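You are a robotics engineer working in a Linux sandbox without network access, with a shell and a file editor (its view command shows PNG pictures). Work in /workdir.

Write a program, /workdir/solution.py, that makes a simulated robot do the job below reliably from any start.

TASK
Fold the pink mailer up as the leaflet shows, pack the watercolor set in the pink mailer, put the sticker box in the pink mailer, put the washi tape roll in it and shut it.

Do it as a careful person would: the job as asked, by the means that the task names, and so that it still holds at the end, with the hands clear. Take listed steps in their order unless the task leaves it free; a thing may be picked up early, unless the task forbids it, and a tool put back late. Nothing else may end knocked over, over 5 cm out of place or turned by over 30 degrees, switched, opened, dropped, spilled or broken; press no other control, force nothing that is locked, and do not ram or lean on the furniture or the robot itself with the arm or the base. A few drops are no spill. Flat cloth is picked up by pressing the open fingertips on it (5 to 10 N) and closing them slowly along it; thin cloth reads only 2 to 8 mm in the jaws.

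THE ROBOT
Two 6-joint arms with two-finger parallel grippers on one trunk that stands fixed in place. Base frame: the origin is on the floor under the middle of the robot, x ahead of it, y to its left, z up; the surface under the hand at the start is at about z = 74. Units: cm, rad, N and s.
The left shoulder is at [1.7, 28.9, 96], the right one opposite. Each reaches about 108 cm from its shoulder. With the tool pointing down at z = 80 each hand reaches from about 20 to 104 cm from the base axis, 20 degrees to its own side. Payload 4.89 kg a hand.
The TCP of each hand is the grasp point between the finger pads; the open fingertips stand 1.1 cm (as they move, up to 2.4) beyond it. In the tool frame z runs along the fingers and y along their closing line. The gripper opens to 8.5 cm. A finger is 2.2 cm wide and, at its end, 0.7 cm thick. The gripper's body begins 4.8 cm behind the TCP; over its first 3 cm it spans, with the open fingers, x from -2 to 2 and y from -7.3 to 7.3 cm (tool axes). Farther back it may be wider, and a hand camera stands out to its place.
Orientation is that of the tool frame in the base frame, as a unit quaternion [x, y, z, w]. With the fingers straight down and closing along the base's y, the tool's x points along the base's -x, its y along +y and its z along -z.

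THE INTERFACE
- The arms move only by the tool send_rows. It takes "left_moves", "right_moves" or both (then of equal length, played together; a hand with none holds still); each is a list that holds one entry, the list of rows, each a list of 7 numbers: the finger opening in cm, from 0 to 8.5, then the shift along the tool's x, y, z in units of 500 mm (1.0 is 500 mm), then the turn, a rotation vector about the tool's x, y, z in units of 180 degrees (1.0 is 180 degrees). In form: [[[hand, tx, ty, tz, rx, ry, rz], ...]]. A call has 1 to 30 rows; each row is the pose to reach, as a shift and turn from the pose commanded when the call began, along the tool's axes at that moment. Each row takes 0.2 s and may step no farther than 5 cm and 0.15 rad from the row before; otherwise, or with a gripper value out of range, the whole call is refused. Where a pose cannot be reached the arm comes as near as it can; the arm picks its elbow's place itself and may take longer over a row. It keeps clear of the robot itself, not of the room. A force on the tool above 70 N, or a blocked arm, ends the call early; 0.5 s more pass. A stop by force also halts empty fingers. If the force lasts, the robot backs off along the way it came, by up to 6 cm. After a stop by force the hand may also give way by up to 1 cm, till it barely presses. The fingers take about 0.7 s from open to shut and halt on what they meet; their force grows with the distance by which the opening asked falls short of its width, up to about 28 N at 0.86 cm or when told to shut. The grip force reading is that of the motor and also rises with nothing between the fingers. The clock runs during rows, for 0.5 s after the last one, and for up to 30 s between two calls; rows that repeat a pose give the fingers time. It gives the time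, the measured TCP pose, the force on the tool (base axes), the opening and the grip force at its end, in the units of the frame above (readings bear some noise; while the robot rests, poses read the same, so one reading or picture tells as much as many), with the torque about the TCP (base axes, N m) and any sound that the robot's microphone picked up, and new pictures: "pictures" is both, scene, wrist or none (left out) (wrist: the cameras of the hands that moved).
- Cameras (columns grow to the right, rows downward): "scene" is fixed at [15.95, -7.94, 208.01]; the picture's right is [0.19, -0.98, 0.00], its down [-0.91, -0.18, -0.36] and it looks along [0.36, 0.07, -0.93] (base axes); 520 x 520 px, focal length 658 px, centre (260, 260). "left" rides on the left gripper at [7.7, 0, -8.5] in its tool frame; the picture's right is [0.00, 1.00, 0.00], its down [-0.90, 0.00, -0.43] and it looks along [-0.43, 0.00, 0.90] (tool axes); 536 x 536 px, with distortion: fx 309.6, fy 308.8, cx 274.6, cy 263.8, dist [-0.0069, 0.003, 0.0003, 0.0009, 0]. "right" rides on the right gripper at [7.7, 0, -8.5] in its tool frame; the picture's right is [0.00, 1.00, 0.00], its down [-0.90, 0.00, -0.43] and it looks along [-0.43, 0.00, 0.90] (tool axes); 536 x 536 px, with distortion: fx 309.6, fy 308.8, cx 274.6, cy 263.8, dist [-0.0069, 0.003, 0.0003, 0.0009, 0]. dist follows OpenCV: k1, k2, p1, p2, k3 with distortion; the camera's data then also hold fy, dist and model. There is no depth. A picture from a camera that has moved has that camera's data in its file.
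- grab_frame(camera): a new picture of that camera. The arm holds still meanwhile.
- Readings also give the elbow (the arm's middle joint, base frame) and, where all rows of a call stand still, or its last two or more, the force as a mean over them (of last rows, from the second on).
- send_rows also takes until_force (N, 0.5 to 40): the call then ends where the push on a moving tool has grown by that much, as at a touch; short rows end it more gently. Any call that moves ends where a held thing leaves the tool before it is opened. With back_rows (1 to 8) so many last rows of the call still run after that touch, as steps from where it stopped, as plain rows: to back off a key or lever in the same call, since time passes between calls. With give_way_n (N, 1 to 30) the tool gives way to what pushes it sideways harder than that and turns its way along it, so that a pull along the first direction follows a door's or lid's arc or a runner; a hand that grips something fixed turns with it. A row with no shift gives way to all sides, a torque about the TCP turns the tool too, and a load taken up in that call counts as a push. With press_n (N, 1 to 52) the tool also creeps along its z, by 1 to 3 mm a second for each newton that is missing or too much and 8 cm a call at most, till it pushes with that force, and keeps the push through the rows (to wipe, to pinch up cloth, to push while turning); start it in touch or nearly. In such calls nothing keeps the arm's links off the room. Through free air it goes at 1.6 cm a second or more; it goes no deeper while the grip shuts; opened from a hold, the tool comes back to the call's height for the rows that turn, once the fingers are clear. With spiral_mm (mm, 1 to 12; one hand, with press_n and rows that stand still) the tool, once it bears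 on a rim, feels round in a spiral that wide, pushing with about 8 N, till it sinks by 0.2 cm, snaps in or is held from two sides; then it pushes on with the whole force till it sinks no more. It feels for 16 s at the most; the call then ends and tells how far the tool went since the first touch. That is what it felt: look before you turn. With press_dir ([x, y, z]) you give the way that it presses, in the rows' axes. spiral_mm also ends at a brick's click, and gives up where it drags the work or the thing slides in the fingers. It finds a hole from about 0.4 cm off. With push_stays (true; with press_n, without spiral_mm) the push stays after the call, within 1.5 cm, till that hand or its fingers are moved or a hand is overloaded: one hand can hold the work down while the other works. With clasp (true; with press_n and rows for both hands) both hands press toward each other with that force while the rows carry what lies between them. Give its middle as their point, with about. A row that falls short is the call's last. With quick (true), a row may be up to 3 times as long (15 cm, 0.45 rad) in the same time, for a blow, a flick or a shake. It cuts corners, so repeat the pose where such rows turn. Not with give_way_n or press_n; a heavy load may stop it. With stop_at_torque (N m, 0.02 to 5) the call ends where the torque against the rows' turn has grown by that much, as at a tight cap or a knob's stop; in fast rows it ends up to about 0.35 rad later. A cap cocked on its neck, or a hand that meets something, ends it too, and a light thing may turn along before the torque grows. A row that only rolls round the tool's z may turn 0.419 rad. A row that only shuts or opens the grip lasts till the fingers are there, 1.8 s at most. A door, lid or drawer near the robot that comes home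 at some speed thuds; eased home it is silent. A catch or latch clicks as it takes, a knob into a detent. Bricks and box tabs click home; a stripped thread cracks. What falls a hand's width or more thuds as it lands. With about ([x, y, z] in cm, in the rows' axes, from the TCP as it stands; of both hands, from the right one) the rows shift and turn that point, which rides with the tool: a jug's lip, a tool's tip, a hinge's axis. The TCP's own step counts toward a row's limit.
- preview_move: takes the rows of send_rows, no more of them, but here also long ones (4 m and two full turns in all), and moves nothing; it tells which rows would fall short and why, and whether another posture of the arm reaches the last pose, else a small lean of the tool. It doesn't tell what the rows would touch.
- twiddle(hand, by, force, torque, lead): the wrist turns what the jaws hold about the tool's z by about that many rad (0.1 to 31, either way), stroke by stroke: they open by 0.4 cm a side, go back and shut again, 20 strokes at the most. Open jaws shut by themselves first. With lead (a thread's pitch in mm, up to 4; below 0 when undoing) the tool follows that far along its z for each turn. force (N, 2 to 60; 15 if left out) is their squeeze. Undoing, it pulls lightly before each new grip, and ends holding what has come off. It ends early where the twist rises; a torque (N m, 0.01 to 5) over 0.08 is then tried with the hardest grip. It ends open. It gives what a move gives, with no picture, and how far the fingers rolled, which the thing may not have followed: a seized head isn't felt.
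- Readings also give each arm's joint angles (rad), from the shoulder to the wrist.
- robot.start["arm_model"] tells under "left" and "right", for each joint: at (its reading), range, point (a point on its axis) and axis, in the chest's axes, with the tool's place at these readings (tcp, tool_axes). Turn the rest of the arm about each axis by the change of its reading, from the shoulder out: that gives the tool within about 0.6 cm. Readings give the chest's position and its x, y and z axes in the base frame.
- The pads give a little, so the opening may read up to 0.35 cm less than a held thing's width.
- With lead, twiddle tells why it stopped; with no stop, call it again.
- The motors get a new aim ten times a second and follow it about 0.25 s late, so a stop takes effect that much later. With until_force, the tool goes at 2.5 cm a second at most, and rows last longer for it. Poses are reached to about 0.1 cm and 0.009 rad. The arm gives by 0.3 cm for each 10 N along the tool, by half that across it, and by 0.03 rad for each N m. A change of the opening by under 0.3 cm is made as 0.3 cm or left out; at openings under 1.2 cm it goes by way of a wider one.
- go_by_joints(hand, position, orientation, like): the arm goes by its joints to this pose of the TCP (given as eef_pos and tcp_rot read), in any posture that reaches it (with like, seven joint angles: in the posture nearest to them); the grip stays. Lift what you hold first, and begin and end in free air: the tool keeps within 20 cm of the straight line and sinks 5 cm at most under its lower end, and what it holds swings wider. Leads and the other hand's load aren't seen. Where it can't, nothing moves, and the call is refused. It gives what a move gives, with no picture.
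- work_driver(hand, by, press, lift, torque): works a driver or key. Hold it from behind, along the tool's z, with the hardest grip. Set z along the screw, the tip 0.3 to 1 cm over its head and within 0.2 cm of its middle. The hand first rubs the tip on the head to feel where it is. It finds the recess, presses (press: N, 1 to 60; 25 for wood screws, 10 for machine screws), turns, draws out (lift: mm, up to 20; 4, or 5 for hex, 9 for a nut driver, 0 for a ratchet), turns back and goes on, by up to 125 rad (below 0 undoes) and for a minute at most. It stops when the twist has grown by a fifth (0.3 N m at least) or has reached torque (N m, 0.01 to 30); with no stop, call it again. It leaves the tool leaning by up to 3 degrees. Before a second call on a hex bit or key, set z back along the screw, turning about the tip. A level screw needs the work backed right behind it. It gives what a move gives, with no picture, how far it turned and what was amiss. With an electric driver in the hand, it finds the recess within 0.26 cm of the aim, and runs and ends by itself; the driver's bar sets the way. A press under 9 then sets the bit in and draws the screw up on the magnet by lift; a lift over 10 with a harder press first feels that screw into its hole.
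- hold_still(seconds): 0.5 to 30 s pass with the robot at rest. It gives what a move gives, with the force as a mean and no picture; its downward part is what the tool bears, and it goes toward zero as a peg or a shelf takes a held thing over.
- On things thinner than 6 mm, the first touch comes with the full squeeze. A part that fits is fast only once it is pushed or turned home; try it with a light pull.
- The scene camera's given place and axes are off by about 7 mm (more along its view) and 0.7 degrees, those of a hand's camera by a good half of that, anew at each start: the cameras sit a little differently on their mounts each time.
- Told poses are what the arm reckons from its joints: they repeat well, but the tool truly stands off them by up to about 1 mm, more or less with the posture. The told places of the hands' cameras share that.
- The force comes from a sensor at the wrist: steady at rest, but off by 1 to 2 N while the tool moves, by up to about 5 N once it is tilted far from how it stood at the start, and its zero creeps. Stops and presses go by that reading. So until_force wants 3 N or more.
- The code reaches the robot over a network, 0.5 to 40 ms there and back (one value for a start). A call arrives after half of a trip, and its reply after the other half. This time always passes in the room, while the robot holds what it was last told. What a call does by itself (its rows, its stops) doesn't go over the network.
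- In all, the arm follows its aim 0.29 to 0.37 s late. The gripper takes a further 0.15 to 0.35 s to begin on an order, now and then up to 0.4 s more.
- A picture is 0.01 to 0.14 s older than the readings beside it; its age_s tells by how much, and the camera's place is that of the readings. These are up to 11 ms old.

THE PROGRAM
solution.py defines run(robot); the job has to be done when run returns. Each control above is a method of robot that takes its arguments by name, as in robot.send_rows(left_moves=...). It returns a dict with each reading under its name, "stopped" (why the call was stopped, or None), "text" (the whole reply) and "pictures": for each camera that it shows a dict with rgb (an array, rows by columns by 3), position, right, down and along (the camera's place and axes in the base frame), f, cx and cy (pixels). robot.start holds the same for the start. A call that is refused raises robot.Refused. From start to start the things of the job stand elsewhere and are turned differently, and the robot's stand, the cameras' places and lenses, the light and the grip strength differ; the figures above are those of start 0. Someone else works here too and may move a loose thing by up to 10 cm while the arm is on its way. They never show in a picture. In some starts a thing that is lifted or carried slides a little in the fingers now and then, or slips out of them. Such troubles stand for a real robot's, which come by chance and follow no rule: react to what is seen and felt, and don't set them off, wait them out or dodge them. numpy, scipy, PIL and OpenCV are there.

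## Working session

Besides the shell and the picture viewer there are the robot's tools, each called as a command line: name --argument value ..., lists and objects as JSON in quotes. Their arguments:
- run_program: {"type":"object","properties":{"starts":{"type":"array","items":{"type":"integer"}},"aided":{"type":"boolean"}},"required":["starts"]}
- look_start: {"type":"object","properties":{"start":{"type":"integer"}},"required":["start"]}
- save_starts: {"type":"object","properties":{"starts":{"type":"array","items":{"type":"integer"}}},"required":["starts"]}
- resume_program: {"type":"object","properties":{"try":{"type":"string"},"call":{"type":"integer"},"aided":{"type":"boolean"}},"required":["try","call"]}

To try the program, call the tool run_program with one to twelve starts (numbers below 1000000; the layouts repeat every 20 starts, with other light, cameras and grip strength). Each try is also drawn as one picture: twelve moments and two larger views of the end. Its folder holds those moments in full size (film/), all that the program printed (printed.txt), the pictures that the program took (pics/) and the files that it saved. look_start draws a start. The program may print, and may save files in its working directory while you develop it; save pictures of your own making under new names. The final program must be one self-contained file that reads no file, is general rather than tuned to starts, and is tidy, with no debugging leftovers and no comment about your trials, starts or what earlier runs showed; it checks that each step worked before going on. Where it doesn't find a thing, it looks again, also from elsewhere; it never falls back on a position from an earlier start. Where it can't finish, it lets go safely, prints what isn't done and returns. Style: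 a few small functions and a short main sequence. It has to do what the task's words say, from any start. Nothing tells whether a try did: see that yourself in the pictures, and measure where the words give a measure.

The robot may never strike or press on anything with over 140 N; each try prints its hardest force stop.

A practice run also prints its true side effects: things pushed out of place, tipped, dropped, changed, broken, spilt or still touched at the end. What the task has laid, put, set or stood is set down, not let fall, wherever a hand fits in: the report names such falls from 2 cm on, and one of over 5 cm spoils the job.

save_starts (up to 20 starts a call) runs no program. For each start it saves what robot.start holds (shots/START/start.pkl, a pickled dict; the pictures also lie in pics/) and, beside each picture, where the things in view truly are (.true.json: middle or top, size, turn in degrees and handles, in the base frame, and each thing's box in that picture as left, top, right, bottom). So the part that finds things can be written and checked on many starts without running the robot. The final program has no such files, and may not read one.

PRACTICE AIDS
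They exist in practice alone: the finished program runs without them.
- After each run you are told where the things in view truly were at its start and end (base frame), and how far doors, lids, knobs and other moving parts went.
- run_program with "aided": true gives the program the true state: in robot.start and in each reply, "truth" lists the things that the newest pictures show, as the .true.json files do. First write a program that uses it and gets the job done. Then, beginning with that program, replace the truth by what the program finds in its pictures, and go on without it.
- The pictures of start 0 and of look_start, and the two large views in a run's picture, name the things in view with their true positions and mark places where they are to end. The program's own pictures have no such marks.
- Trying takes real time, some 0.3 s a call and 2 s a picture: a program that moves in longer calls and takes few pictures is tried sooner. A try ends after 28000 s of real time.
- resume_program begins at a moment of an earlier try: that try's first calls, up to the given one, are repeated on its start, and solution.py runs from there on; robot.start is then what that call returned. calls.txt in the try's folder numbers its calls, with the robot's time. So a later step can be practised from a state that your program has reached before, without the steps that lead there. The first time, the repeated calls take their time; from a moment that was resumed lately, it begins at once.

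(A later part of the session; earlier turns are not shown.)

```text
truly, at the end (base frame, cm): pink mailer middle [44.3, -2.2, 74.2], turned -68.0 degrees; watercolor set middle [79.5, 24.4, 74.8], turned -90.0 degrees; pink mailer inside top [44.7, -2.0, 74.3], turned -68.0 degrees; sticker box middle [74.6, -34.4, 74.8], turned -120.0 degrees; washi tape roll middle [56.0, -36.9, 74.8], turned 115.0 degrees; pink mailer right inner wall middle [51.4, -20.0, 74.2], turned to 0.0 degrees (shut 90.0, open 0.0); cup lid middle [56.2, 34.0, 75.1], turned 90.0 degrees; pink mailer left lid wing middle [57.0, 13.7, 74.2], turned to 0.0 degrees (shut 90.0, open 0.0); cup lid middle [64.4, 34.0, 75.1], turned 90.0 degrees; pink mailer right wall top middle [50.1, -16.8, 74.2], turned to 0.0 degrees (shut 90.0, open 0.0); cup lid middle [48.0, 34.0, 75.1], turned 90.0 degrees; pink mailer right outer wall middle [48.8, -13.4, 74.2], turned to -0.0 degrees (shut 90.0, open 0.0); pink mailer left back ear middle [48.4, 11.3, 74.2], turned to 0.3 degrees (shut 90.0, open 0.0); poaching cup middle [56.2, 42.5, 75.8], turned -90.0 degrees; pink mailer right back ear middle [56.5, -9.2, 74.2], turned to -0.0 degrees (shut 90.0, open 0.0); cup lid middle [72.6, 34.0, 75.1], turned 90.0 degrees
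truly, parts that move: pink mailer left inner wall turns from 90 (shut) to 0 (open) degrees: 0 at the start, 0 to 0 on the way, 0 at the end; pink mailer left wall top turns from 90 (shut) to 0 (open) degrees: 0 at the start, 0 to 0 on the way, 0 at the end; pink mailer left front ear turns from 90 (shut) to 0 (open) degrees: -0 at the start, -0 to 0.1 on the way, 0.1 at the end; pink mailer left outer wall turns from 90 (shut) to 0 (open) degrees: -0 at the start, -0 to 0.1 on the way, -0 at the end; pink mailer right lid wing turns from 90 (shut) to 0 (open) degrees: 0 at the start, 0 to 0.2 on the way, -0 at the end; pink mailer left back ear turns from 90 (shut) to 0 (open) degrees: 0 at the start, 0 to 0.3 on the way, 0.3 at the end; pink mailer right back ear turns from 90 (shut) to 0 (open) degrees: 0 at the start, 0 to 0 on the way, -0 at the end; pink mailer front wall turns from 90 (shut) to 0 (open) degrees: 0 at the start, 0 to 0 on the way, -0 at the end
 16 survey edge 39.68 (-0.02 0.03 0.1) (0.07 -0.15 0.2) (0.28 -0.31 -0.7) (0.06 -0.23 0.0)
    goal y 0 ['water']
   stop stopped in row 8 (right hand): the force on the tool passed its limit at 70 N (the readings are from after the call 47 stroke<slide_to_edge
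trouble: stopped in row 8 (right hand): the force on the tool passed its limit at 70 N (the readings are from after the stop); the commanded pose is now the measured one
   stop stopped in row 11 (left hand): the force on the tool passed its limit at 70 N (the readings are from after the call 79 stroke<slide_to_edge
trouble: stopped in row 11 (left hand): the force on the tool passed its limit at 70 N (the readings are from after the stop); the commanded pose is now the measured one
trouble: the mailer is not clearly seen
Gave up (the mailer is not clearly seen): the mailer is not folded up; the watercolor set is not packed; the sticker box is not packed; the washi tape roll is not packed; the mailer is not shut
final bw=-0 fw=-0 lid=0 tf=0 lbe=0 lfe=0 low=-0 lwt=0 liw=0 llw=0 rbe=-0 rfe=0 row=-0 rwt=0 riw=0 rlw=-0
end t186 calls 118 real 1014 17:34

start 57: the program ran to its end; ended at 638 s after 282 calls; force stops 0; side effects: none; picture: runs/041_start57/film.png
truly, at the start (base frame, cm): pink mailer middle [58.0, 2.8, 74.1], turned -40.0 degrees; watercolor set middle [56.1, 35.1, 74.8], turned -8.0 degrees; pink mailer inside top [58.2, 3.1, 74.3], turned -40.0 degrees; sticker box middle [51.4, -25.4, 74.8], turned 105.0 degrees; washi tape roll middle [60.5, -26.4, 74.8], turned -161.0 degrees; pink mailer left lid wing middle [61.6, 22.8, 74.1], turned to 0.0 degrees (shut 90.0, open 0.0); pink mailer lid middle [69.3, 16.3, 74.1], turned to -0.0 degrees (shut 90.0, open 0.0); pink mailer left back ear middle [55.2, 16.6, 74.1], turned to 0.0 degrees (shut 90.0, open 0.0); pink mailer tuck flap middle [74.7, 22.7, 74.1], turned to -0.0 degrees (shut 90.0, open 0.0); pink mailer right front ear middle [60.8, -11.0, 74.1], turned to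 -0.0 degrees (shut 90.0, open 0.0); pink mailer back wall middle [63.7, 9.6, 74.1], turned to -0.0 degrees (shut 90.0, open 0.0); pink mailer front wall middle [52.3, -4.0, 74.1], turned to 0.0 degrees (shut 90.0, open 0.0); pink mailer left outer wall middle [48.7, 10.6, 74.1], turned to -0.0 degrees (shut 90.0, open 0.0); pink mailer right lid wing middle [77.1, 9.8, 74.1], turned to 0.0 degrees (shut 90.0, open 0.0); cup lid middle [64.4, 44.0, 75.1], turned 90.0 degrees; pink mailer left wall top middle [46.0, 12.9, 74.1], turned to 0.0 degrees (shut 90.0, open 0.0)
truly, at the end (base frame, cm): pink mailer middle [54.2, 3.7, 74.1], turned -90.0 degrees; watercolor set middle [57.1, 3.7, 75.1], turned -90.0 degrees; pink mailer inside top [54.6, 3.7, 74.3], turned -90.0 degrees; pink mailer left wall top middle [54.1, 12.3, 80.7], turned to 87.5 degrees (shut 90.0, open 0.0); pink mailer right wall top middle [54.2, -4.8, 80.7], turned to 88.6 degrees (shut 90.0, open 0.0); pink mailer left outer wall middle [54.1, 12.6, 77.4], turned to 89.6 degrees (shut 90.0, open 0.0); pink mailer right outer wall middle [54.2, -5.1, 77.4], turned to 89.6 degrees (shut 90.0, open 0.0); pink mailer left lid wing middle [54.3, 11.4, 78.0], turned to 90.7 degrees (shut 90.0, open 0.0); pink mailer right lid wing middle [54.4, -3.9, 78.0], turned to 90.4 degrees (shut 90.0, open 0.0); pink mailer left inner wall middle [54.1, 11.9, 77.5], turned to 91.9 degrees (shut 90.0, open 0.0); pink mailer right inner wall middle [54.2, -4.4, 77.5], turned to 90.8 degrees (shut 90.0, open 0.0); cup lid middle [56.2, 44.0, 75.1], turned 90.0 degrees; cup lid middle [48.0, 44.0, 75.1], turned 90.0 degrees; cup lid middle [64.4, 44.0, 75.1], turned 90.0 degrees; pink mailer lid middle [54.2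, 3.7, 80.4], turned to 91.4 degrees (shut 90.0, open 0.0); pink mailer back wall middle [59.8, 3.8, 77.4], turned to 90.9 degrees (shut 90.0, open 0.0)
truly, parts that move: pink mailer left lid wing turns from 90 (shut) to 0 (open) degrees: 0 at the start, 0 to 156.9 on the way, 90.7 at the end; pink mailer lid turns from 90 (shut) to 0 (open) degrees: -0 at the start, -38.2 to 91.5 on the way, 91.4 at the end; pink mailer left back ear turns from 90 (shut) to 0 (open) degrees: 0 at the start, -22.8 to 157.2 on the way, 89.5 at the end; pink mailer tuck flap turns from 90 (shut) to 0 (open) degrees: -0 at the start, -0 to 122.3 on the way, 88.1 at the end; pink mailer right front ear turns from 90 (shut) to 0 (open) degrees: -0 at the start, -25.7 to 160.3 on the way, 89.5 at the end; pink mailer back wall turns from 90 (shut) to 0 (open) degrees: -0 at the start, -0.6 to 144.7 on the way, 90.9 at the end; pink mailer front wall turns from 90 (shut) to 0 (open) degrees: 0 at the start, -0.6 to 145.7 on the way, 89.4 at the end; pink mailer left outer wall turns from 90 (shut) to 0 (open) degrees: -0 at the start, -0 to 90.5 on the way, 89.6 at the end
 16 survey edge 39.62 (-0.02 0.05 -0.0) (-0.03 0.02 0.1) (0.08 0.14 0.5) (0.02 0.10 0.0)
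    goal y 4 []
    packed water [-0.1  3.   1.1] yaw 0 tilt 0
    packed stick [ 3.6 -1.8  1.1] yaw 0 tilt 0
    packed water [-0.1  3.   1.1] yaw 0 tilt 0
    packed stick [ 3.6 -1.8  1.1] yaw 0 tilt 0
    packed washi [-3.5 -1.9  1.1] yaw -70 tilt 0
final lid=91
end t638 calls 282 real 4067 17:34

start 43: the program ran to its end; ended at 723 s after 327 calls; force stops 0; side effects: none; picture: runs/041_start43/film.png
truly, at the start (base frame, cm): pink mailer middle [59.8, 6.1, 74.1], turned -14.0 degrees; watercolor set middle [44.7, 28.9, 74.8], turned 177.0 degrees; pink mailer inside top [59.9, 6.5, 74.3], turned -14.0 degrees; sticker box middle [44.8, -18.2, 74.8], turned 157.0 degrees; washi tape roll middle [61.9, -17.5, 74.8], turned -7.0 degrees; pink mailer lid middle [64.2, 23.2, 74.1], turned to -0.0 degrees (shut 90.0, open 0.0); pink mailer tuck flap middle [66.3, 31.3, 74.1], turned to -0.0 degrees (shut 90.0, open 0.0); pink mailer back wall middle [62.1, 14.8, 74.1], turned to -0.0 degrees (shut 90.0, open 0.0); pink mailer left lid wing middle [54.5, 25.7, 74.1], turned to 0.0 degrees (shut 90.0, open 0.0); pink mailer right lid wing middle [74.0, 20.7, 74.1], turned to 0.0 degrees (shut 90.0, open 0.0); pink mailer left back ear middle [51.4, 17.4, 74.1], turned to 0.0 degrees (shut 90.0, open 0.0); pink mailer right back ear middle [72.7, 11.9, 74.1], turned to 0.0 degrees (shut 90.0, open 0.0); cup lid middle [64.4, 44.0, 75.1], turned 90.0 degrees; cup lid middle [56.2, 44.0, 75.1], turned 90.0 degrees; cup lid middle [72.6, 44.0, 75.1], turned 90.0 degrees; pink mailer left outer wall middle [48.1, 9.1, 74.1], turned to -0.0 degrees (shut 90.0, open 0.0)
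truly, at the end (base frame, cm): pink mailer middle [54.4, -1.3, 74.1], turned -90.0 degrees; watercolor set middle [57.3, -1.3, 75.1], turned 90.0 degrees; pink mailer inside top [54.8, -1.3, 74.3], turned -90.0 degrees; pink mailer right wall top middle [54.4, -9.8, 80.7], turned to 88.9 degrees (shut 90.0, open 0.0); pink mailer left wall top middle [54.4, 7.2, 80.7], turned to 88.1 degrees (shut 90.0, open 0.0); pink mailer right outer wall middle [54.4, -10.2, 77.4], turned to 89.6 degrees (shut 90.0, open 0.0); pink mailer left outer wall middle [54.4, 7.5, 77.4], turned to 89.6 degrees (shut 90.0, open 0.0); pink mailer right lid wing middle [54.6, -9.0, 78.0], turned to 91.2 degrees (shut 90.0, open 0.0); pink mailer left lid wing middle [54.5, 6.4, 78.0], turned to 89.1 degrees (shut 90.0, open 0.0); pink mailer right inner wall middle [54.4, -9.4, 77.5], turned to 90.5 degrees (shut 90.0, open 0.0); pink mailer left inner wall middle [54.4, 6.8, 77.5], turned to 91.2 degrees (shut 90.0, open 0.0); pink mailer right front ear middle [51.3, -9.8, 77.3], turned to 89.5 degrees (shut 90.0, open 0.0); pink mailer left front ear middle [51.2, 7.2, 77.3], turned to 89.6 degrees (shut 90.0, open 0.0); pink mailer lid middle [54.5, -1.3, 80.4], turned to 91.4 degrees (shut 90.0, open 0.0); cup lid middle [48.0, 44.0, 75.1], turned 90.0 degrees; pink mailer back wall middle [60.0, -1.3, 77.4], turned to 90.9 degrees (shut 90.0, open 0.0)
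truly, parts that move: pink mailer lid turns from 90 (shut) to 0 (open) degrees: -0 at the start, -40.7 to 91.5 on the way, 91.4 at the end; pink mailer tuck flap turns from 90 (shut) to 0 (open) degrees: -0 at the start, -0 to 122.7 on the way, 88.2 at the end; pink mailer back wall turns from 90 (shut) to 0 (open) degrees: -0 at the start, -0.6 to 144.8 on the way, 90.9 at the end; pink mailer left lid wing turns from 90 (shut) to 0 (open) degrees: 0 at the start, 0 to 154.3 on the way, 89.1 at the end; pink mailer right lid wing turns from 90 (shut) to 0 (open) degrees: 0 at the start, 0 to 158 on the way, 91.2 at the end; pink mailer left back ear turns from 90 (shut) to 0 (open) degrees: 0 at the start, -23.5 to 158.1 on the way, 89.5 at the end; pink mailer right back ear turns from 90 (shut) to 0 (open) degrees: 0 at the start, -15.6 to 157.9 on the way, 89.5 at the end; pink mailer left outer wall turns from 90 (shut) to 0 (open) degrees: -0 at the start, -0 to 90.4 on the way, 89.6 at the end
 16 survey edge 39.77 (-0.01 0.11 -0.5) (0.10 -0.13 -0.2) (0.11 0.24 0.4) (0.01 0.09 0.0)
    goal y -2 ['stick', 'washi']
    load washi (-0.23 0.09 0.0) dz 0.10 tilt 0 w 4.37 f 18
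    packed water [-0.   3.   1.1] yaw 0 tilt 0
    load stick (-0.19 0.10 -0.3) dz 0.00 tilt 0 w 5.95 f 8
    load stick (-0.22 0.09 0.3) dz 0.00 tilt 0 w 5.95 f 8
    packed stick [ 3.6 -1.9  1.1] yaw -1 tilt 0
    load washi (-0.29 0.14 0.0) dz 0.00 tilt 0 w 4.37 f 19
    load washi (-0.30 0.13 0.3) dz 0.00 tilt 0 w 4.37 f 18
    packed water [0.  3.  1.1] yaw 0 tilt 0
    packed stick [ 3.8 -1.9  1.1] yaw -1 tilt 0
    packed washi [-3.4 -1.9  1.1] yaw 84 tilt 0
final lid=91
end t723 calls 327 real 4356 17:33

start 51: the program ran to its end; ended at 650 s after 281 calls; force stops 0; side effects: none; picture: runs/041_start51/film.png
truly, at the start (base frame, cm): pink mailer middle [57.5, 6.0, 74.1], turned -98.0 degrees; watercolor set middle [72.5, 30.8, 74.8], turned 167.0 degrees; pink mailer inside top [57.9, 6.0, 74.3], turned -98.0 degrees; sticker box middle [58.5, -37.9, 74.8], turned 55.0 degrees; washi tape roll middle [64.5, -21.6, 74.8], turned -62.0 degrees; pink mailer right inner wall middle [54.9, -13.0, 74.1], turned to 0.0 degrees (shut 90.0, open 0.0); pink mailer right wall top middle [55.4, -9.5, 74.1], turned to 0.0 degrees (shut 90.0, open 0.0); pink mailer right outer wall middle [55.9, -6.0, 74.1], turned to -0.0 degrees (shut 90.0, open 0.0); cup lid middle [69.4, 44.0, 75.1], turned 90.0 degrees; pink mailer right back ear middle [64.7, -6.1, 74.1], turned to 0.0 degrees (shut 90.0, open 0.0); cup lid middle [77.6, 44.0, 75.1], turned 90.0 degrees; pink mailer left inner wall middle [60.1, 25.1, 74.1], turned to 0.0 degrees (shut 90.0, open 0.0); cup lid middle [61.2, 44.0, 75.1], turned 90.0 degrees; pink mailer left wall top middle [59.7, 21.6, 74.1], turned to 0.0 degrees (shut 90.0, open 0.0); pink mailer right lid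 wing middle [73.7, -6.4, 74.1], turned to 0.0 degrees (shut 90.0, open 0.0); pink mailer left back ear middle [67.7, 15.7, 74.1], turned to 0.0 degrees (shut 90.0, open 0.0)
truly, at the end (base frame, cm): pink mailer middle [54.3, 3.7, 74.1], turned -90.0 degrees; watercolor set middle [57.3, 3.7, 75.1], turned 90.0 degrees; pink mailer inside top [54.7, 3.7, 74.3], turned -90.0 degrees; pink mailer left wall top middle [54.4, 12.2, 80.7], turned to 86.6 degrees (shut 90.0, open 0.0); pink mailer right wall top middle [54.3, -4.8, 80.7], turned to 87.4 degrees (shut 90.0, open 0.0); pink mailer left outer wall middle [54.4, 12.6, 77.4], turned to 89.6 degrees (shut 90.0, open 0.0); pink mailer left lid wing middle [54.5, 11.4, 78.0], turned to 90.8 degrees (shut 90.0, open 0.0); pink mailer right outer wall middle [54.3, -5.1, 77.4], turned to 89.6 degrees (shut 90.0, open 0.0); pink mailer left inner wall middle [54.4, 11.8, 77.5], turned to 92.8 degrees (shut 90.0, open 0.0); pink mailer right lid wing middle [54.4, -4.0, 78.0], turned to 89.1 degrees (shut 90.0, open 0.0); pink mailer right inner wall middle [54.3, -4.4, 77.5], turned to 92.0 degrees (shut 90.0, open 0.0); pink mailer right front ear middle [51.1, -4.8, 77.3], turned to 89.5 degrees (shut 90.0, open 0.0); cup lid middle [53.0, 44.0, 75.1], turned 90.0 degrees; pink mailer lid middle [54.4, 3.7, 80.4], turned to 91.4 degrees (shut 90.0, open 0.0); cup lid middle [69.4, 44.0, 75.1], turned 90.0 degrees; pink mailer back wall middle [59.9, 3.7, 77.4], turned to 90.9 degrees (shut 90.0, open 0.0)
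truly, parts that move: pink mailer right inner wall turns from 90 (shut) to 0 (open) degrees: 0 at the start, 0 to 110.3 on the way, 92 at the end; pink mailer right wall top turns from 90 (shut) to 0 (open) degrees: 0 at the start, 0 to 99.1 on the way, 87.4 at the end; pink mailer right outer wall turns from 90 (shut) to 0 (open) degrees: -0 at the start, -0 to 90.4 on the way, 89.6 at the end; pink mailer right back ear turns from 90 (shut) to 0 (open) degrees: 0 at the start, -15 to 156 on the way, 89.5 at the end; pink mailer left inner wall turns from 90 (shut) to 0 (open) degrees: 0 at the start, 0 to 109.7 on the way, 92.8 at the end; pink mailer left wall top turns from 90 (shut) to 0 (open) degrees: 0 at the start, 0 to 87.1 on the way, 86.6 at the end; pink mailer right lid wing turns from 90 (shut) to 0 (open) degrees: 0 at the start, 0 to 153.3 on the way, 89.1 at the end; pink mailer left back ear turns from 90 (shut) to 0 (open) degrees: 0 at the start, -22.5 to 157.2 on the way, 89.5 at the end
 16 survey edge 44.65 (0.03 0.00 0.2) (-0.07 0.01 0.7) (0.12 -0.08 -0.4) (-0.02 -0.12 0.0)
    goal y 4 []
    packed water [-0.1  3.   1.1] yaw 0 tilt 0
    packed stick [ 3.7 -1.7  1.1] yaw 0 tilt 0
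    packed water [-0.1  3.   1.1] yaw 0 tilt 0
    packed stick [ 3.8 -1.7  1.1] yaw 0 tilt 0
    packed washi [-3.5 -1.7  1.1] yaw 30 tilt 0
final lid=91 lwt=87
end t650 calls 281 real 4158 17:34

start 56: the program ran to its end; ended at 682 s after 304 calls; force stops 0; side effects: none; picture: runs/041_start56/film.png
truly, at the start (base frame, cm): pink mailer middle [59.5, -10.8, 74.1], turned -73.0 degrees; watercolor set middle [54.8, 21.9, 74.8], turned 0.0 degrees; pink mailer inside top [59.9, -10.7, 74.3], turned -73.0 degrees; sticker box middle [62.2, -45.9, 74.8], turned 129.0 degrees; washi tape roll middle [75.6, -34.2, 74.8], turned -2.0 degrees; pink mailer left inner wall middle [53.8, 7.5, 74.1], turned to 0.0 degrees (shut 90.0, open 0.0); pink mailer left wall top middle [54.8, 4.2, 74.1], turned to 0.0 degrees (shut 90.0, open 0.0); pink mailer left outer wall middle [55.9, 0.8, 74.1], turned to -0.0 degrees (shut 90.0, open 0.0); pink mailer left back ear middle [64.6, 2.3, 74.1], turned to 0.0 degrees (shut 90.0, open 0.0); pink mailer left front ear middle [47.9, -2.9, 74.1], turned to -0.0 degrees (shut 90.0, open 0.0); pink mailer left lid wing middle [73.4, 4.1, 74.1], turned to 0.0 degrees (shut 90.0, open 0.0); pink mailer back wall middle [68.0, -8.1, 74.1], turned to -0.0 degrees (shut 90.0, open 0.0); pink mailer front wall middle [51.1, -13.4, 74.1], turned to 0.0 degrees (shut 90.0, open 0.0); cup lid middle [53.0, 34.0, 75.1], turned 90.0 degrees; cup lid middle [61.2, 34.0, 75.1], turned 90.0 degrees; pink mailer lid middle [76.4, -5.5, 74.1], turned to -0.0 degrees (shut 90.0, open 0.0)
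truly, at the end (base frame, cm): pink mailer middle [54.6, -0.4, 74.1], turned -91.0 degrees; watercolor set middle [57.5, -0.5, 75.1], turned 89.0 degrees; pink mailer inside top [55.0, -0.5, 74.3], turned -91.0 degrees; pink mailer left wall top middle [54.8, 8.1, 80.7], turned to 87.3 degrees (shut 90.0, open 0.0); pink mailer right wall top middle [54.5, -9.0, 80.7], turned to 87.5 degrees (shut 90.0, open 0.0); cup lid middle [53.0, 34.0, 75.1], turned 90.0 degrees; pink mailer left outer wall middle [54.8, 8.4, 77.4], turned to 89.6 degrees (shut 90.0, open 0.0); cup lid middle [61.2, 34.0, 75.1], turned 90.0 degrees; pink mailer right outer wall middle [54.5, -9.3, 77.4], turned to 89.6 degrees (shut 90.0, open 0.0); pink mailer left lid wing middle [54.9, 7.3, 78.0], turned to 89.2 degrees (shut 90.0, open 0.0); pink mailer left inner wall middle [54.8, 7.7, 77.5], turned to 92.0 degrees (shut 90.0, open 0.0); pink mailer right lid wing middle [54.6, -8.2, 78.0], turned to 89.2 degrees (shut 90.0, open 0.0); pink mailer right inner wall middle [54.5, -8.6, 77.5], turned to 91.8 degrees (shut 90.0, open 0.0); poaching cup middle [53.0, 42.5, 75.8], turned -90.0 degrees; cup lid middle [69.4, 34.0, 75.1], turned 90.0 degrees; pink mailer lid middle [54.7, -0.5, 80.4], turned to 91.4 degrees (shut 90.0, open 0.0)
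truly, parts that move: pink mailer left inner wall turns from 90 (shut) to 0 (open) degrees: 0 at the start, 0 to 110.1 on the way, 92 at the end; pink mailer left wall top turns from 90 (shut) to 0 (open) degrees: 0 at the start, 0 to 88.5 on the way, 87.3 at the end; pink mailer left outer wall turns from 90 (shut) to 0 (open) degrees: -0 at the start, -0 to 90.5 on the way, 89.6 at the end; pink mailer left back ear turns from 90 (shut) to 0 (open) degrees: 0 at the start, -21.6 to 158.1 on the way, 89.5 at the end; pink mailer left front ear turns from 90 (shut) to 0 (open) degrees: -0 at the start, -27.9 to 162.2 on the way, 89.5 at the end; pink mailer left lid wing turns from 90 (shut) to 0 (open) degrees: 0 at the start, 0 to 154.5 on the way, 89.2 at the end; pink mailer back wall turns from 90 (shut) to 0 (open) degrees: -0 at the start, -0.7 to 144.2 on the way, 90.9 at the end; pink mailer front wall turns from 90 (shut) to 0 (open) degrees: 0 at the start, -0.7 to 146.4 on the way, 89.4 at the end
 16 survey edge 44.72 (0.06 0.03 0.4) (0.10 0.04 0.0) (0.21 0.01 -0.3) (0.06 0.02 0.0)
    goal y 0 ['water']
    packed water [0.  2.9 1.1] yaw 0 tilt 0
    packed stick [ 3.7 -1.7  1.1] yaw 0 tilt 0
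    load washi (-0.20 -0.05 0.0) dz 0.00 tilt 0 w 4.29 f 16
    load washi (-0.22 -0.01 -0.0) dz 0.10 tilt 0 w 4.29 f 16
    packed water [0.  3.  1.1] yaw 0 tilt 0
    packed stick [ 3.7 -1.7  1.1] yaw 0 tilt 0
    packed washi [-3.6 -1.8  1.1] yaw -90 tilt 0
final lid=91
end t682 calls 304 real 4117 17:33

start 60: the program ran to its end; ended at 654 s after 281 calls; force stops 0; side effects: none; picture: runs/041_start60/film.png
truly, at the start (base frame, cm): pink mailer middle [56.3, -13.3, 74.1], turned -38.0 degrees; watercolor set middle [58.4, 28.4, 74.8], turned -145.0 degrees; pink mailer inside top [56.5, -13.0, 74.3], turned -38.0 degrees; sticker box middle [55.5, -38.6, 74.8], turned -89.0 degrees; washi tape roll middle [81.9, -33.1, 74.8], turned 149.0 degrees; pink mailer left lid wing middle [59.2, 6.8, 74.1], turned to 0.0 degrees (shut 90.0, open 0.0); pink mailer left back ear middle [53.0, 0.4, 74.1], turned to 0.0 degrees (shut 90.0, open 0.0); pink mailer lid middle [67.2, 0.6, 74.1], turned to -0.0 degrees (shut 90.0, open 0.0); pink mailer right front ear middle [59.6, -27.0, 74.1], turned to -0.0 degrees (shut 90.0, open 0.0); pink mailer tuck flap middle [72.3, 7.2, 74.1], turned to -0.0 degrees (shut 90.0, open 0.0); pink mailer left inner wall middle [41.2, -1.5, 74.1], turned to -0.0 degrees (shut 90.0, open 0.0); pink mailer left wall top middle [43.9, -3.7, 74.1], turned to -0.0 degrees (shut 90.0, open 0.0); pink mailer left outer wall middle [46.8, -5.9, 74.1], turned to -0.0 degrees (shut 90.0, open 0.0); pink mailer back wall middle [61.8, -6.3, 74.1], turned to -0.0 degrees (shut 90.0, open 0.0); pink mailer front wall middle [50.8, -20.3, 74.1], turned to 0.0 degrees (shut 90.0, open 0.0); cup lid middle [56.2,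 39.0, 75.1], turned 90.0 degrees
truly, at the end (base frame, cm): pink mailer middle [54.5, -0.1, 74.1], turned -92.0 degrees; watercolor set middle [57.5, -0.2, 75.1], turned -92.0 degrees; pink mailer inside top [54.9, -0.1, 74.3], turned -92.0 degrees; pink mailer left wall top middle [54.8, 8.4, 80.7], turned to 88.4 degrees (shut 90.0, open 0.0); pink mailer right wall top middle [54.2, -8.6, 80.7], turned to 87.9 degrees (shut 90.0, open 0.0); pink mailer left outer wall middle [54.9, 8.7, 77.4], turned to 89.6 degrees (shut 90.0, open 0.0); pink mailer left lid wing middle [55.0, 7.6, 78.0], turned to 89.3 degrees (shut 90.0, open 0.0); pink mailer right outer wall middle [54.2, -9.0, 77.4], turned to 89.6 degrees (shut 90.0, open 0.0); pink mailer left inner wall middle [54.8, 8.0, 77.5], turned to 91.0 degrees (shut 90.0, open 0.0); pink mailer right lid wing middle [54.4, -7.9, 78.0], turned to 89.3 degrees (shut 90.0, open 0.0); pink mailer left front ear middle [51.7, 8.5, 77.3], turned to 89.5 degrees (shut 90.0, open 0.0); pink mailer right inner wall middle [54.2, -8.3, 77.5], turned to 91.4 degrees (shut 90.0, open 0.0); pink mailer right front ear middle [51.1, -8.5, 77.3], turned to 89.5 degrees (shut 90.0, open 0.0); cup lid middle [56.2, 39.0, 75.1], turned 90.0 degrees; cup lid middle [48.0, 39.0, 75.1], turned 90.0 degrees; cup lid middle [64.4, 39.0, 75.1], turned 90.0 degrees
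truly, parts that move: pink mailer left lid wing turns from 90 (shut) to 0 (open) degrees: 0 at the start, 0 to 154.6 on the way, 89.3 at the end; pink mailer left back ear turns from 90 (shut) to 0 (open) degrees: 0 at the start, -23 to 158.8 on the way, 89.5 at the end; pink mailer lid turns from 90 (shut) to 0 (open) degrees: -0 at the start, -39.2 to 91.5 on the way, 91.4 at the end; pink mailer right front ear turns from 90 (shut) to 0 (open) degrees: -0 at the start, -27.9 to 158.6 on the way, 89.5 at the end; pink mailer tuck flap turns from 90 (shut) to 0 (open) degrees: -0 at the start, -0 to 121.8 on the way, 88.2 at the end; pink mailer left inner wall turns from 90 (shut) to 0 (open) degrees: -0 at the start, -0 to 111.1 on the way, 91 at the end; pink mailer left wall top turns from 90 (shut) to 0 (open) degrees: -0 at the start, -0 to 89.4 on the way, 88.4 at the end; pink mailer left outer wall turns from 90 (shut) to 0 (open) degrees: -0 at the start, -0 to 90.4 on the way, 89.6 at the end
 16 survey edge 39.67 (-0.08 -0.05 0.1) (-0.10 -0.11 1.0) (-0.05 -0.06 1.4) (0.08 -0.14 0.0)
    goal y 0 []
    packed water [-0.   3.   1.1] yaw -1 tilt 0
    load stick (-0.28 -0.05 0.7) dz 0.00 tilt 0 w 5.95 f 10
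    packed stick [ 3.8 -1.8  1.1] yaw 1 tilt 0
    load washi (-0.20 -0.05 0.0) dz 0.00 tilt 0 w 4.28 f 19
    packed water [-0.   3.   1.1] yaw 0 tilt 0
    packed stick [ 3.8 -1.8  1.1] yaw 1 tilt 0
    packed washi [-3.5 -1.7  1.1] yaw 60 tilt 0
final lid=91
end t654 calls 281 real 4466 17:32

start 61: the program ran to its end; ended at 719 s after 325 calls; force stops 0; side effects: none; picture: runs/041_start61/film.png
truly, at the start (base frame, cm): pink mailer middle [78.4, -8.5, 74.1], turned 65.0 degrees; watercolor set middle [70.2, 29.5, 74.8], turned 27.0 degrees; pink mailer inside top [78.0, -8.3, 74.3], turned 65.0 degrees; sticker box middle [57.1, -18.6, 74.8], turned 172.0 degrees; washi tape roll middle [69.1, -36.4, 74.8], turned 78.0 degrees; pink mailer left inner wall middle [70.3, -25.9, 74.1], turned to 0.0 degrees (shut 90.0, open 0.0); pink mailer left wall top middle [71.8, -22.7, 74.1], turned to 0.0 degrees (shut 90.0, open 0.0); pink mailer left outer wall middle [73.3, -19.5, 74.1], turned to -0.0 degrees (shut 90.0, open 0.0); pink mailer left back ear middle [65.8, -14.8, 74.1], turned to 0.0 degrees (shut 90.0, open 0.0); pink mailer left lid wing middle [58.1, -10.2, 74.1], turned to 0.0 degrees (shut 90.0, open 0.0); pink mailer left front ear middle [81.7, -22.2, 74.1], turned to -0.0 degrees (shut 90.0, open 0.0); pink mailer tuck flap middle [54.8, 2.5, 74.1], turned to -0.0 degrees (shut 90.0, open 0.0); pink mailer right lid wing middle [66.6, 8.1, 74.1], turned to 0.0 degrees (shut 90.0, open 0.0); pink mailer back wall middle [70.3, -4.7, 74.1], turned to -0.0 degrees (shut 90.0, open 0.0); pink mailer lid middle [62.4, -1.1, 74.1], turned to -0.0 degrees (shut 90.0, open 0.0); cup lid middle [58.0, 39.0, 75.1],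 turned 90.0 degrees
truly, at the end (base frame, cm): pink mailer middle [58.4, 0.1, 74.1], turned -92.0 degrees; watercolor set middle [61.3, 0.0, 75.1], turned 88.0 degrees; pink mailer inside top [58.8, 0.1, 74.3], turned -92.0 degrees; pink mailer left wall top middle [58.7, 8.6, 80.7], turned to 88.9 degrees (shut 90.0, open 0.0); pink mailer right wall top middle [58.1, -8.4, 80.7], turned to 88.1 degrees (shut 90.0, open 0.0); pink mailer left outer wall middle [58.7, 8.9, 77.4], turned to 89.6 degrees (shut 90.0, open 0.0); pink mailer right outer wall middle [58.1, -8.8, 77.4], turned to 89.6 degrees (shut 90.0, open 0.0); pink mailer right lid wing middle [58.3, -7.6, 78.0], turned to 89.4 degrees (shut 90.0, open 0.0); pink mailer left lid wing middle [58.8, 7.7, 78.0], turned to 91.1 degrees (shut 90.0, open 0.0); pink mailer left inner wall middle [58.7, 8.2, 77.5], turned to 90.4 degrees (shut 90.0, open 0.0); pink mailer left front ear middle [55.5, 8.7, 77.3], turned to 89.5 degrees (shut 90.0, open 0.0); pink mailer right inner wall middle [58.1, -8.0, 77.5], turned to 91.3 degrees (shut 90.0, open 0.0); pink mailer right front ear middle [54.9, -8.3, 77.3], turned to 89.5 degrees (shut 90.0, open 0.0); pink mailer lid middle [58.4, 0.1, 80.4], turned to 91.4 degrees (shut 90.0, open 0.0); cup lid middle [74.4, 39.0, 75.1], turned 90.0 degrees; pink mailer back wall middle [64.0, -0.1, 77.4], turned to 91.0 degrees (shut 90.0, open 0.0)
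truly, parts that move: pink mailer left inner wall turns from 90 (shut) to 0 (open) degrees: 0 at the start, 0 to 109.9 on the way, 90.4 at the end; pink mailer left wall top turns from 90 (shut) to 0 (open) degrees: 0 at the start, 0 to 90.2 on the way, 88.9 at the end; pink mailer left outer wall turns from 90 (shut) to 0 (open) degrees: -0 at the start, -0 to 90.5 on the way, 89.6 at the end; pink mailer left back ear turns from 90 (shut) to 0 (open) degrees: 0 at the start, -22.5 to 158.9 on the way, 89.5 at the end; pink mailer left lid wing turns from 90 (shut) to 0 (open) degrees: 0 at the start, 0 to 157.8 on the way, 91.1 at the end; pink mailer left front ear turns from 90 (shut) to 0 (open) degrees: -0 at the start, -27.6 to 160.6 on the way, 89.5 at the end; pink mailer tuck flap turns from 90 (shut) to 0 (open) degrees: -0 at the start, -0 to 121.5 on the way, 88.2 at the end; pink mailer right lid wing turns from 90 (shut) to 0 (open) degrees: 0 at the start, 0 to 155 on the way, 89.4 at the end
 16 survey edge 49.71 (-0.04 0.03 0.1) (0.05 -0.04 -0.4) (0.04 0.06 0.3) (-0.01 -0.01 0.0)
    goal y 0 ['stick']
    packed water [-0.1  2.9  1.1] yaw 0 tilt 0
    packed stick [ 3.6 -1.7  1.1] yaw 0 tilt 0
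    packed water [-0.1  3.   1.1] yaw 0 tilt 0
    packed stick [ 3.7 -1.7  1.1] yaw 1 tilt 0
    packed washi [-3.5 -1.7  1.1] yaw -11 tilt 0
final lid=91
end t719 calls 325 real 4504 17:32

start 64: the program ran to its end; ended at 655 s after 302 calls; force stops 0; side effects: none; picture: runs/041_start64/film.png
truly, at the start (base frame, cm): pink mailer middle [57.0, -1.7, 74.1], turned -63.0 degrees; watercolor set middle [68.0, 25.9, 74.8], turned -90.0 degrees; pink mailer inside top [57.3, -1.6, 74.3], turned -63.0 degrees; sticker box middle [48.5, -35.0, 74.8], turned 113.0 degrees; washi tape roll middle [47.4, -25.3, 74.8], turned 26.0 degrees; pink mailer left inner wall middle [48.3, 15.4, 74.1], turned to 0.0 degrees (shut 90.0, open 0.0); pink mailer left wall top middle [49.9, 12.2, 74.1], turned to 0.0 degrees (shut 90.0, open 0.0); pink mailer left back ear middle [59.8, 12.0, 74.1], turned to 0.0 degrees (shut 90.0, open 0.0); pink mailer left outer wall middle [51.5, 9.1, 74.1], turned to -0.0 degrees (shut 90.0, open 0.0); pink mailer right inner wall middle [65.7, -18.9, 74.1], turned to 0.0 degrees (shut 90.0, open 0.0); pink mailer right wall top middle [64.1, -15.7, 74.1], turned to 0.0 degrees (shut 90.0, open 0.0); pink mailer left lid wing middle [68.1, 15.3, 74.1], turned to 0.0 degrees (shut 90.0, open 0.0); pink mailer left front ear middle [44.2, 4.1, 74.1], turned to -0.0 degrees (shut 90.0, open 0.0); pink mailer right outer wall middle [62.5, -12.5, 74.1], turned to -0.0 degrees (shut 90.0, open 0.0); pink mailer right front ear middle [54.1, -15.5, 74.1], turned to -0.0 degrees (shut 90.0, open 0.0); pink mailer back wall middle [64.9, 2.3, 74.1], turned to -0.0 degrees (shut 90.0, open 0.0)
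truly, at the end (base frame, cm): pink mailer middle [54.5, -0.1, 74.1], turned -91.0 degrees; watercolor set middle [57.4, -0.1, 75.1], turned -91.0 degrees; pink mailer inside top [54.9, -0.1, 74.3], turned -91.0 degrees; pink mailer left wall top middle [54.6, 8.5, 80.7], turned to 89.5 degrees (shut 90.0, open 0.0); pink mailer right wall top middle [54.3, -8.6, 80.7], turned to 88.2 degrees (shut 90.0, open 0.0); pink mailer left outer wall middle [54.6, 8.8, 77.4], turned to 89.6 degrees (shut 90.0, open 0.0); pink mailer right outer wall middle [54.3, -8.9, 77.4], turned to 89.6 degrees (shut 90.0, open 0.0); pink mailer left lid wing middle [54.7, 7.7, 78.0], turned to 89.1 degrees (shut 90.0, open 0.0); pink mailer right lid wing middle [54.5, -7.7, 78.0], turned to 90.7 degrees (shut 90.0, open 0.0); pink mailer left inner wall middle [54.6, 8.1, 77.5], turned to 89.9 degrees (shut 90.0, open 0.0); pink mailer right inner wall middle [54.4, -8.2, 77.5], turned to 91.2 degrees (shut 90.0, open 0.0); pink mailer right front ear middle [51.2, -8.5, 77.3], turned to 89.5 degrees (shut 90.0, open 0.0); pink mailer lid middle [54.5, -0.1, 80.4], turned to 91.4 degrees (shut 90.0, open 0.0); cup lid middle [56.2, 44.0, 75.1], turned 90.0 degrees; cup lid middle [48.0, 44.0, 75.1], turned 90.0 degrees; pink mailer front wall middle [48.8, 0.0, 77.4], turned to 89.4 degrees (shut 90.0, open 0.0)
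truly, parts that move: pink mailer left inner wall turns from 90 (shut) to 0 (open) degrees: 0 at the start, 0 to 110 on the way, 89.9 at the end; pink mailer left wall top turns from 90 (shut) to 0 (open) degrees: 0 at the start, 0 to 90.8 on the way, 89.5 at the end; pink mailer left back ear turns from 90 (shut) to 0 (open) degrees: 0 at the start, -23.2 to 158.6 on the way, 89.5 at the end; pink mailer left outer wall turns from 90 (shut) to 0 (open) degrees: -0 at the start, -0 to 90.4 on the way, 89.6 at the end; pink mailer right inner wall turns from 90 (shut) to 0 (open) degrees: 0 at the start, 0 to 109.5 on the way, 91.2 at the end; pink mailer right wall top turns from 90 (shut) to 0 (open) degrees: 0 at the start, 0 to 99.1 on the way, 88.2 at the end; pink mailer left lid wing turns from 90 (shut) to 0 (open) degrees: 0 at the start, 0 to 154.8 on the way, 89.1 at the end; pink mailer left front ear turns from 90 (shut) to 0 (open) degrees: -0 at the start, -27.9 to 161 on the way, 89.5 at the end
 16 survey edge 39.70 (-0.03 0.03 -0.1) (0.04 0.17 -0.8) (0.08 0.07 -0.3) (-0.14 -0.00 0.0)
    goal y 0 ['washi']
    packed water [0.  3.  1.1] yaw 0 tilt 0
    load stick (-0.21 0.01 -0.0) dz 0.00 tilt 0 w 5.96 f 12
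    packed stick [ 3.6 -1.7  1.1] yaw 0 tilt 0
    packed water [0.  3.  1.1] yaw 0 tilt 0
    packed stick [ 3.6 -1.7  1.1] yaw 0 tilt 0
    packed washi [-3.5 -1.9  1.1] yaw -62 tilt 0
final lid=91
end t654 calls 302 real 4221 17:32

start 67: the program ran to its end; ended at 644 s after 287 calls; force stops 0; side effects: none; picture: runs/041_start67/film.png
truly, at the start (base frame, cm): pink mailer middle [54.3, -10.9, 74.1], turned -94.0 degrees; watercolor set middle [49.1, 30.2, 74.8], turned -142.0 degrees; pink mailer inside top [54.7, -11.0, 74.3], turned -94.0 degrees; sticker box middle [61.3, -36.8, 74.8], turned 72.0 degrees; washi tape roll middle [70.7, -36.5, 74.8], turned -158.0 degrees; pink mailer left inner wall middle [55.6, 8.2, 74.1], turned to 0.0 degrees (shut 90.0, open 0.0); pink mailer left back ear middle [63.8, -0.6, 74.1], turned to 0.0 degrees (shut 90.0, open 0.0); pink mailer left wall top middle [55.4, 4.7, 74.1], turned to 0.0 degrees (shut 90.0, open 0.0); pink mailer left outer wall middle [55.1, 1.1, 74.1], turned to -0.0 degrees (shut 90.0, open 0.0); pink mailer left lid wing middle [72.6, -2.1, 74.1], turned to 0.0 degrees (shut 90.0, open 0.0); yellow painting t-shirt middle [69.7, -63.0, 76.2], its own corners (two of the hem, then the upper outer ends) [[64.7, -65.3, 74.3], [70.1, -62.4, 74.2], [73.0, -69.2, 74.1], [65.3, -51.5, 74.1]], the middle of its top edge [74.2, -59.5, 74.2], 22% lying open; pink mailer left front ear middle [46.3, 0.7, 74.1], turned to -0.0 degrees (shut 90.0, open 0.0); pink mailer back wall middle [63.2, -11.6, 74.1], turned to -0.0 degrees (shut 90.0, open 0.0); pink mailer lid middle [71.9, -12.2, 74.1], turned to -0.0 degrees (shut 90.0, open 0.0); pink mailer right inner wall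 middle [52.9, -30.1, 74.1], turned to 0.0 degrees (shut 90.0, open 0.0); pink mailer right wall top middle [53.1, -26.6, 74.1], turned to 0.0 degrees (shut 90.0, open 0.0)
truly, at the end (base frame, cm): pink mailer middle [54.2, -2.5, 74.1], turned -91.0 degrees; watercolor set middle [57.2, -2.5, 75.1], turned -91.0 degrees; pink mailer inside top [54.6, -2.6, 74.3], turned -91.0 degrees; pink mailer left wall top middle [54.4, 6.0, 80.7], turned to 89.0 degrees (shut 90.0, open 0.0); pink mailer right wall top middle [54.1, -11.1, 80.7], turned to 88.9 degrees (shut 90.0, open 0.0); pink mailer right outer wall middle [54.1, -11.4, 77.4], turned to 89.6 degrees (shut 90.0, open 0.0); pink mailer left outer wall middle [54.4, 6.3, 77.4], turned to 89.6 degrees (shut 90.0, open 0.0); pink mailer right lid wing middle [54.2, -10.3, 78.0], turned to 89.8 degrees (shut 90.0, open 0.0); pink mailer left lid wing middle [54.5, 5.1, 78.0], turned to 90.6 degrees (shut 90.0, open 0.0); pink mailer left inner wall middle [54.4, 5.6, 77.5], turned to 90.3 degrees (shut 90.0, open 0.0); pink mailer right inner wall middle [54.1, -10.7, 77.5], turned to 90.5 degrees (shut 90.0, open 0.0); pink mailer lid middle [54.3, -2.5, 80.4], turned to 91.4 degrees (shut 90.0, open 0.0); cup lid middle [69.4, 39.0, 75.1], turned 90.0 degrees; pink mailer back wall middle [59.8, -2.6, 77.4], turned to 91.0 degrees (shut 90.0, open 0.0); pink mailer front wall middle [48.5, -2.4, 77.4], turned to 89.3 degrees (shut 90.0, open 0.0); pink mailer tuck flap middle [48.8, -2.5, 77.3], turned to 88.2 degrees (shut 90.0, open 0.0)
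truly, parts that move: pink mailer left inner wall turns from 90 (shut) to 0 (open) degrees: 0 at the start, 0 to 110.8 on the way, 90.3 at the end; pink mailer left back ear turns from 90 (shut) to 0 (open) degrees: 0 at the start, -22.3 to 159.2 on the way, 89.5 at the end; pink mailer left wall top turns from 90 (shut) to 0 (open) degrees: 0 at the start, 0 to 90.3 on the way, 89 at the end; pink mailer left outer wall turns from 90 (shut) to 0 (open) degrees: -0 at the start, -0 to 90.4 on the way, 89.6 at the end; pink mailer left lid wing turns from 90 (shut) to 0 (open) degrees: 0 at the start, 0 to 157 on the way, 90.6 at the end; pink mailer left front ear turns from 90 (shut) to 0 (open) degrees: -0 at the start, -26.9 to 159.8 on the way, 89.5 at the end; pink mailer back wall turns from 90 (shut) to 0 (open) degrees: -0 at the start, -0.6 to 144.5 on the way, 91 at the end; pink mailer lid turns from 90 (shut) to 0 (open) degrees: -0 at the start, -38.9 to 91.5 on the way, 91.4 at the end
 16 survey edge 44.53 (-0.11 -0.03 0.1) (-0.21 -0.32 -0.3) (0.08 -0.02 -0.6) (0.01 -0.01 0.0)
    goal y -2 []
    packed water [-0.1  2.9  1.1] yaw 0 tilt 0
    packed stick [ 3.7 -1.8  1.1] yaw 0 tilt 0
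    load washi (-0.22 0.00 0.1) dz 0.10 tilt 0 w 4.37 f 18
    packed water [-0.1  3.   1.1] yaw 0 tilt 0
    packed stick [ 3.7 -1.8  1.1] yaw 0 tilt 0
    packed washi [-3.6 -1.7  1.1] yaw -66 tilt 0
final lid=91
end t644 calls 287 real 3924 17:34

start 73: the program ran to its end; ended at 707 s after 321 calls; force stops 0; side effects: none; picture: runs/041_start73/film.png
truly, at the start (base frame, cm): pink mailer middle [63.9, -2.7, 74.1], turned -78.0 degrees; watercolor set middle [62.9, 32.4, 74.8], turned -86.0 degrees; pink mailer inside top [64.3, -2.6, 74.3], turned -78.0 degrees; sticker box middle [55.9, -24.4, 74.8], turned 81.0 degrees; washi tape roll middle [81.9, -21.4, 74.8], turned -40.0 degrees; pink mailer right inner wall middle [67.9, -21.5, 74.1], turned to 0.0 degrees (shut 90.0, open 0.0); cup lid middle [66.2, 44.0, 75.1], turned 90.0 degrees; cup lid middle [58.0, 44.0, 75.1], turned 90.0 degrees; pink mailer right wall top middle [67.2, -18.0, 74.1], turned to 0.0 degrees (shut 90.0, open 0.0); pink mailer left inner wall middle [59.9, 16.1, 74.1], turned to 0.0 degrees (shut 90.0, open 0.0); pink mailer right front ear middle [57.6, -15.3, 74.1], turned to -0.0 degrees (shut 90.0, open 0.0); cup lid middle [74.4, 44.0, 75.1], turned 90.0 degrees; pink mailer right outer wall middle [66.4, -14.5, 74.1], turned to -0.0 degrees (shut 90.0, open 0.0); pink mailer left wall top middle [60.6, 12.6, 74.1], turned to 0.0 degrees (shut 90.0, open 0.0); pink mailer left outer wall middle [61.4, 9.1, 74.1], turned to -0.0 degrees (shut 90.0, open 0.0); poaching cup middle [66.2, 52.5, 75.8], turned -90.0 degrees
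truly, at the end (base frame, cm): pink mailer middle [58.1, -0.2, 74.1], turned -89.0 degrees; watercolor set middle [61.0, -0.2, 75.1], turned -89.0 degrees; pink mailer inside top [58.5, -0.2, 74.3], turned -89.0 degrees; washi tape roll middle [56.1, 3.3, 75.1], turned -38.0 degrees; pink mailer left wall top middle [57.9, 8.3, 80.7], turned to 87.6 degrees (shut 90.0, open 0.0); pink mailer right wall top middle [58.4, -8.7, 80.7], turned to 88.6 degrees (shut 90.0, open 0.0); pink mailer left outer wall middle [57.9, 8.6, 77.4], turned to 89.6 degrees (shut 90.0, open 0.0); pink mailer right outer wall middle [58.4, -9.1, 77.4], turned to 89.6 degrees (shut 90.0, open 0.0); pink mailer left lid wing middle [58.1, 7.5, 78.0], turned to 89.8 degrees (shut 90.0, open 0.0); pink mailer right lid wing middle [58.5, -7.9, 78.0], turned to 89.7 degrees (shut 90.0, open 0.0); pink mailer left inner wall middle [57.9, 7.9, 77.5], turned to 91.8 degrees (shut 90.0, open 0.0); pink mailer right inner wall middle [58.3, -8.3, 77.5], turned to 90.7 degrees (shut 90.0, open 0.0); pink mailer lid middle [58.2, -0.2, 80.4], turned to 91.4 degrees (shut 90.0, open 0.0); cup lid middle [66.2, 44.0, 75.1], turned 90.0 degrees; pink mailer back wall middle [63.7, -0.1, 77.4], turned to 90.9 degrees (shut 90.0, open 0.0); pink mailer front wall middle [52.5, -0.3, 77.4], turned to 89.4 degrees (shut 90.0, open 0.0)
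truly, parts that move: pink mailer right inner wall turns from 90 (shut) to 0 (open) degrees: 0 at the start, 0 to 109.9 on the way, 90.7 at the end; pink mailer right wall top turns from 90 (shut) to 0 (open) degrees: 0 at the start, 0 to 99.1 on the way, 88.6 at the end; pink mailer left inner wall turns from 90 (shut) to 0 (open) degrees: 0 at the start, 0 to 110.6 on the way, 91.8 at the end; pink mailer right front ear turns from 90 (shut) to 0 (open) degrees: -0 at the start, -27.9 to 160.7 on the way, 89.5 at the end; pink mailer right outer wall turns from 90 (shut) to 0 (open) degrees: -0 at the start, -0 to 90.4 on the way, 89.6 at the end; pink mailer left wall top turns from 90 (shut) to 0 (open) degrees: 0 at the start, 0 to 88.9 on the way, 87.6 at the end; pink mailer left outer wall turns from 90 (shut) to 0 (open) degrees: -0 at the start, -0 to 90.4 on the way, 89.6 at the end; pink mailer left back ear turns from 90 (shut) to 0 (open) degrees: 0 at the start, -22.7 to 159.7 on the way, 89.5 at the end
 16 survey edge 49.73 (0.08 0.03 0.1) (0.10 0.03 -0.7) (0.21 -0.02 -0.5) (0.12 0.02 0.0)
    goal y 0 ['stick', 'washi']
    packed water [0.1 3.  1.1] yaw 0 tilt 0
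    packed stick [ 3.7 -1.9  1.1] yaw -2 tilt 0
    packed water [0.1 3.  1.1] yaw 0 tilt 0
    packed stick [ 3.8 -1.9  1.1] yaw -2 tilt 0
    packed washi [-3.5 -1.8  1.1] yaw 50 tilt 0
final lid=91
end t707 calls 321 real 4207 17:33
```

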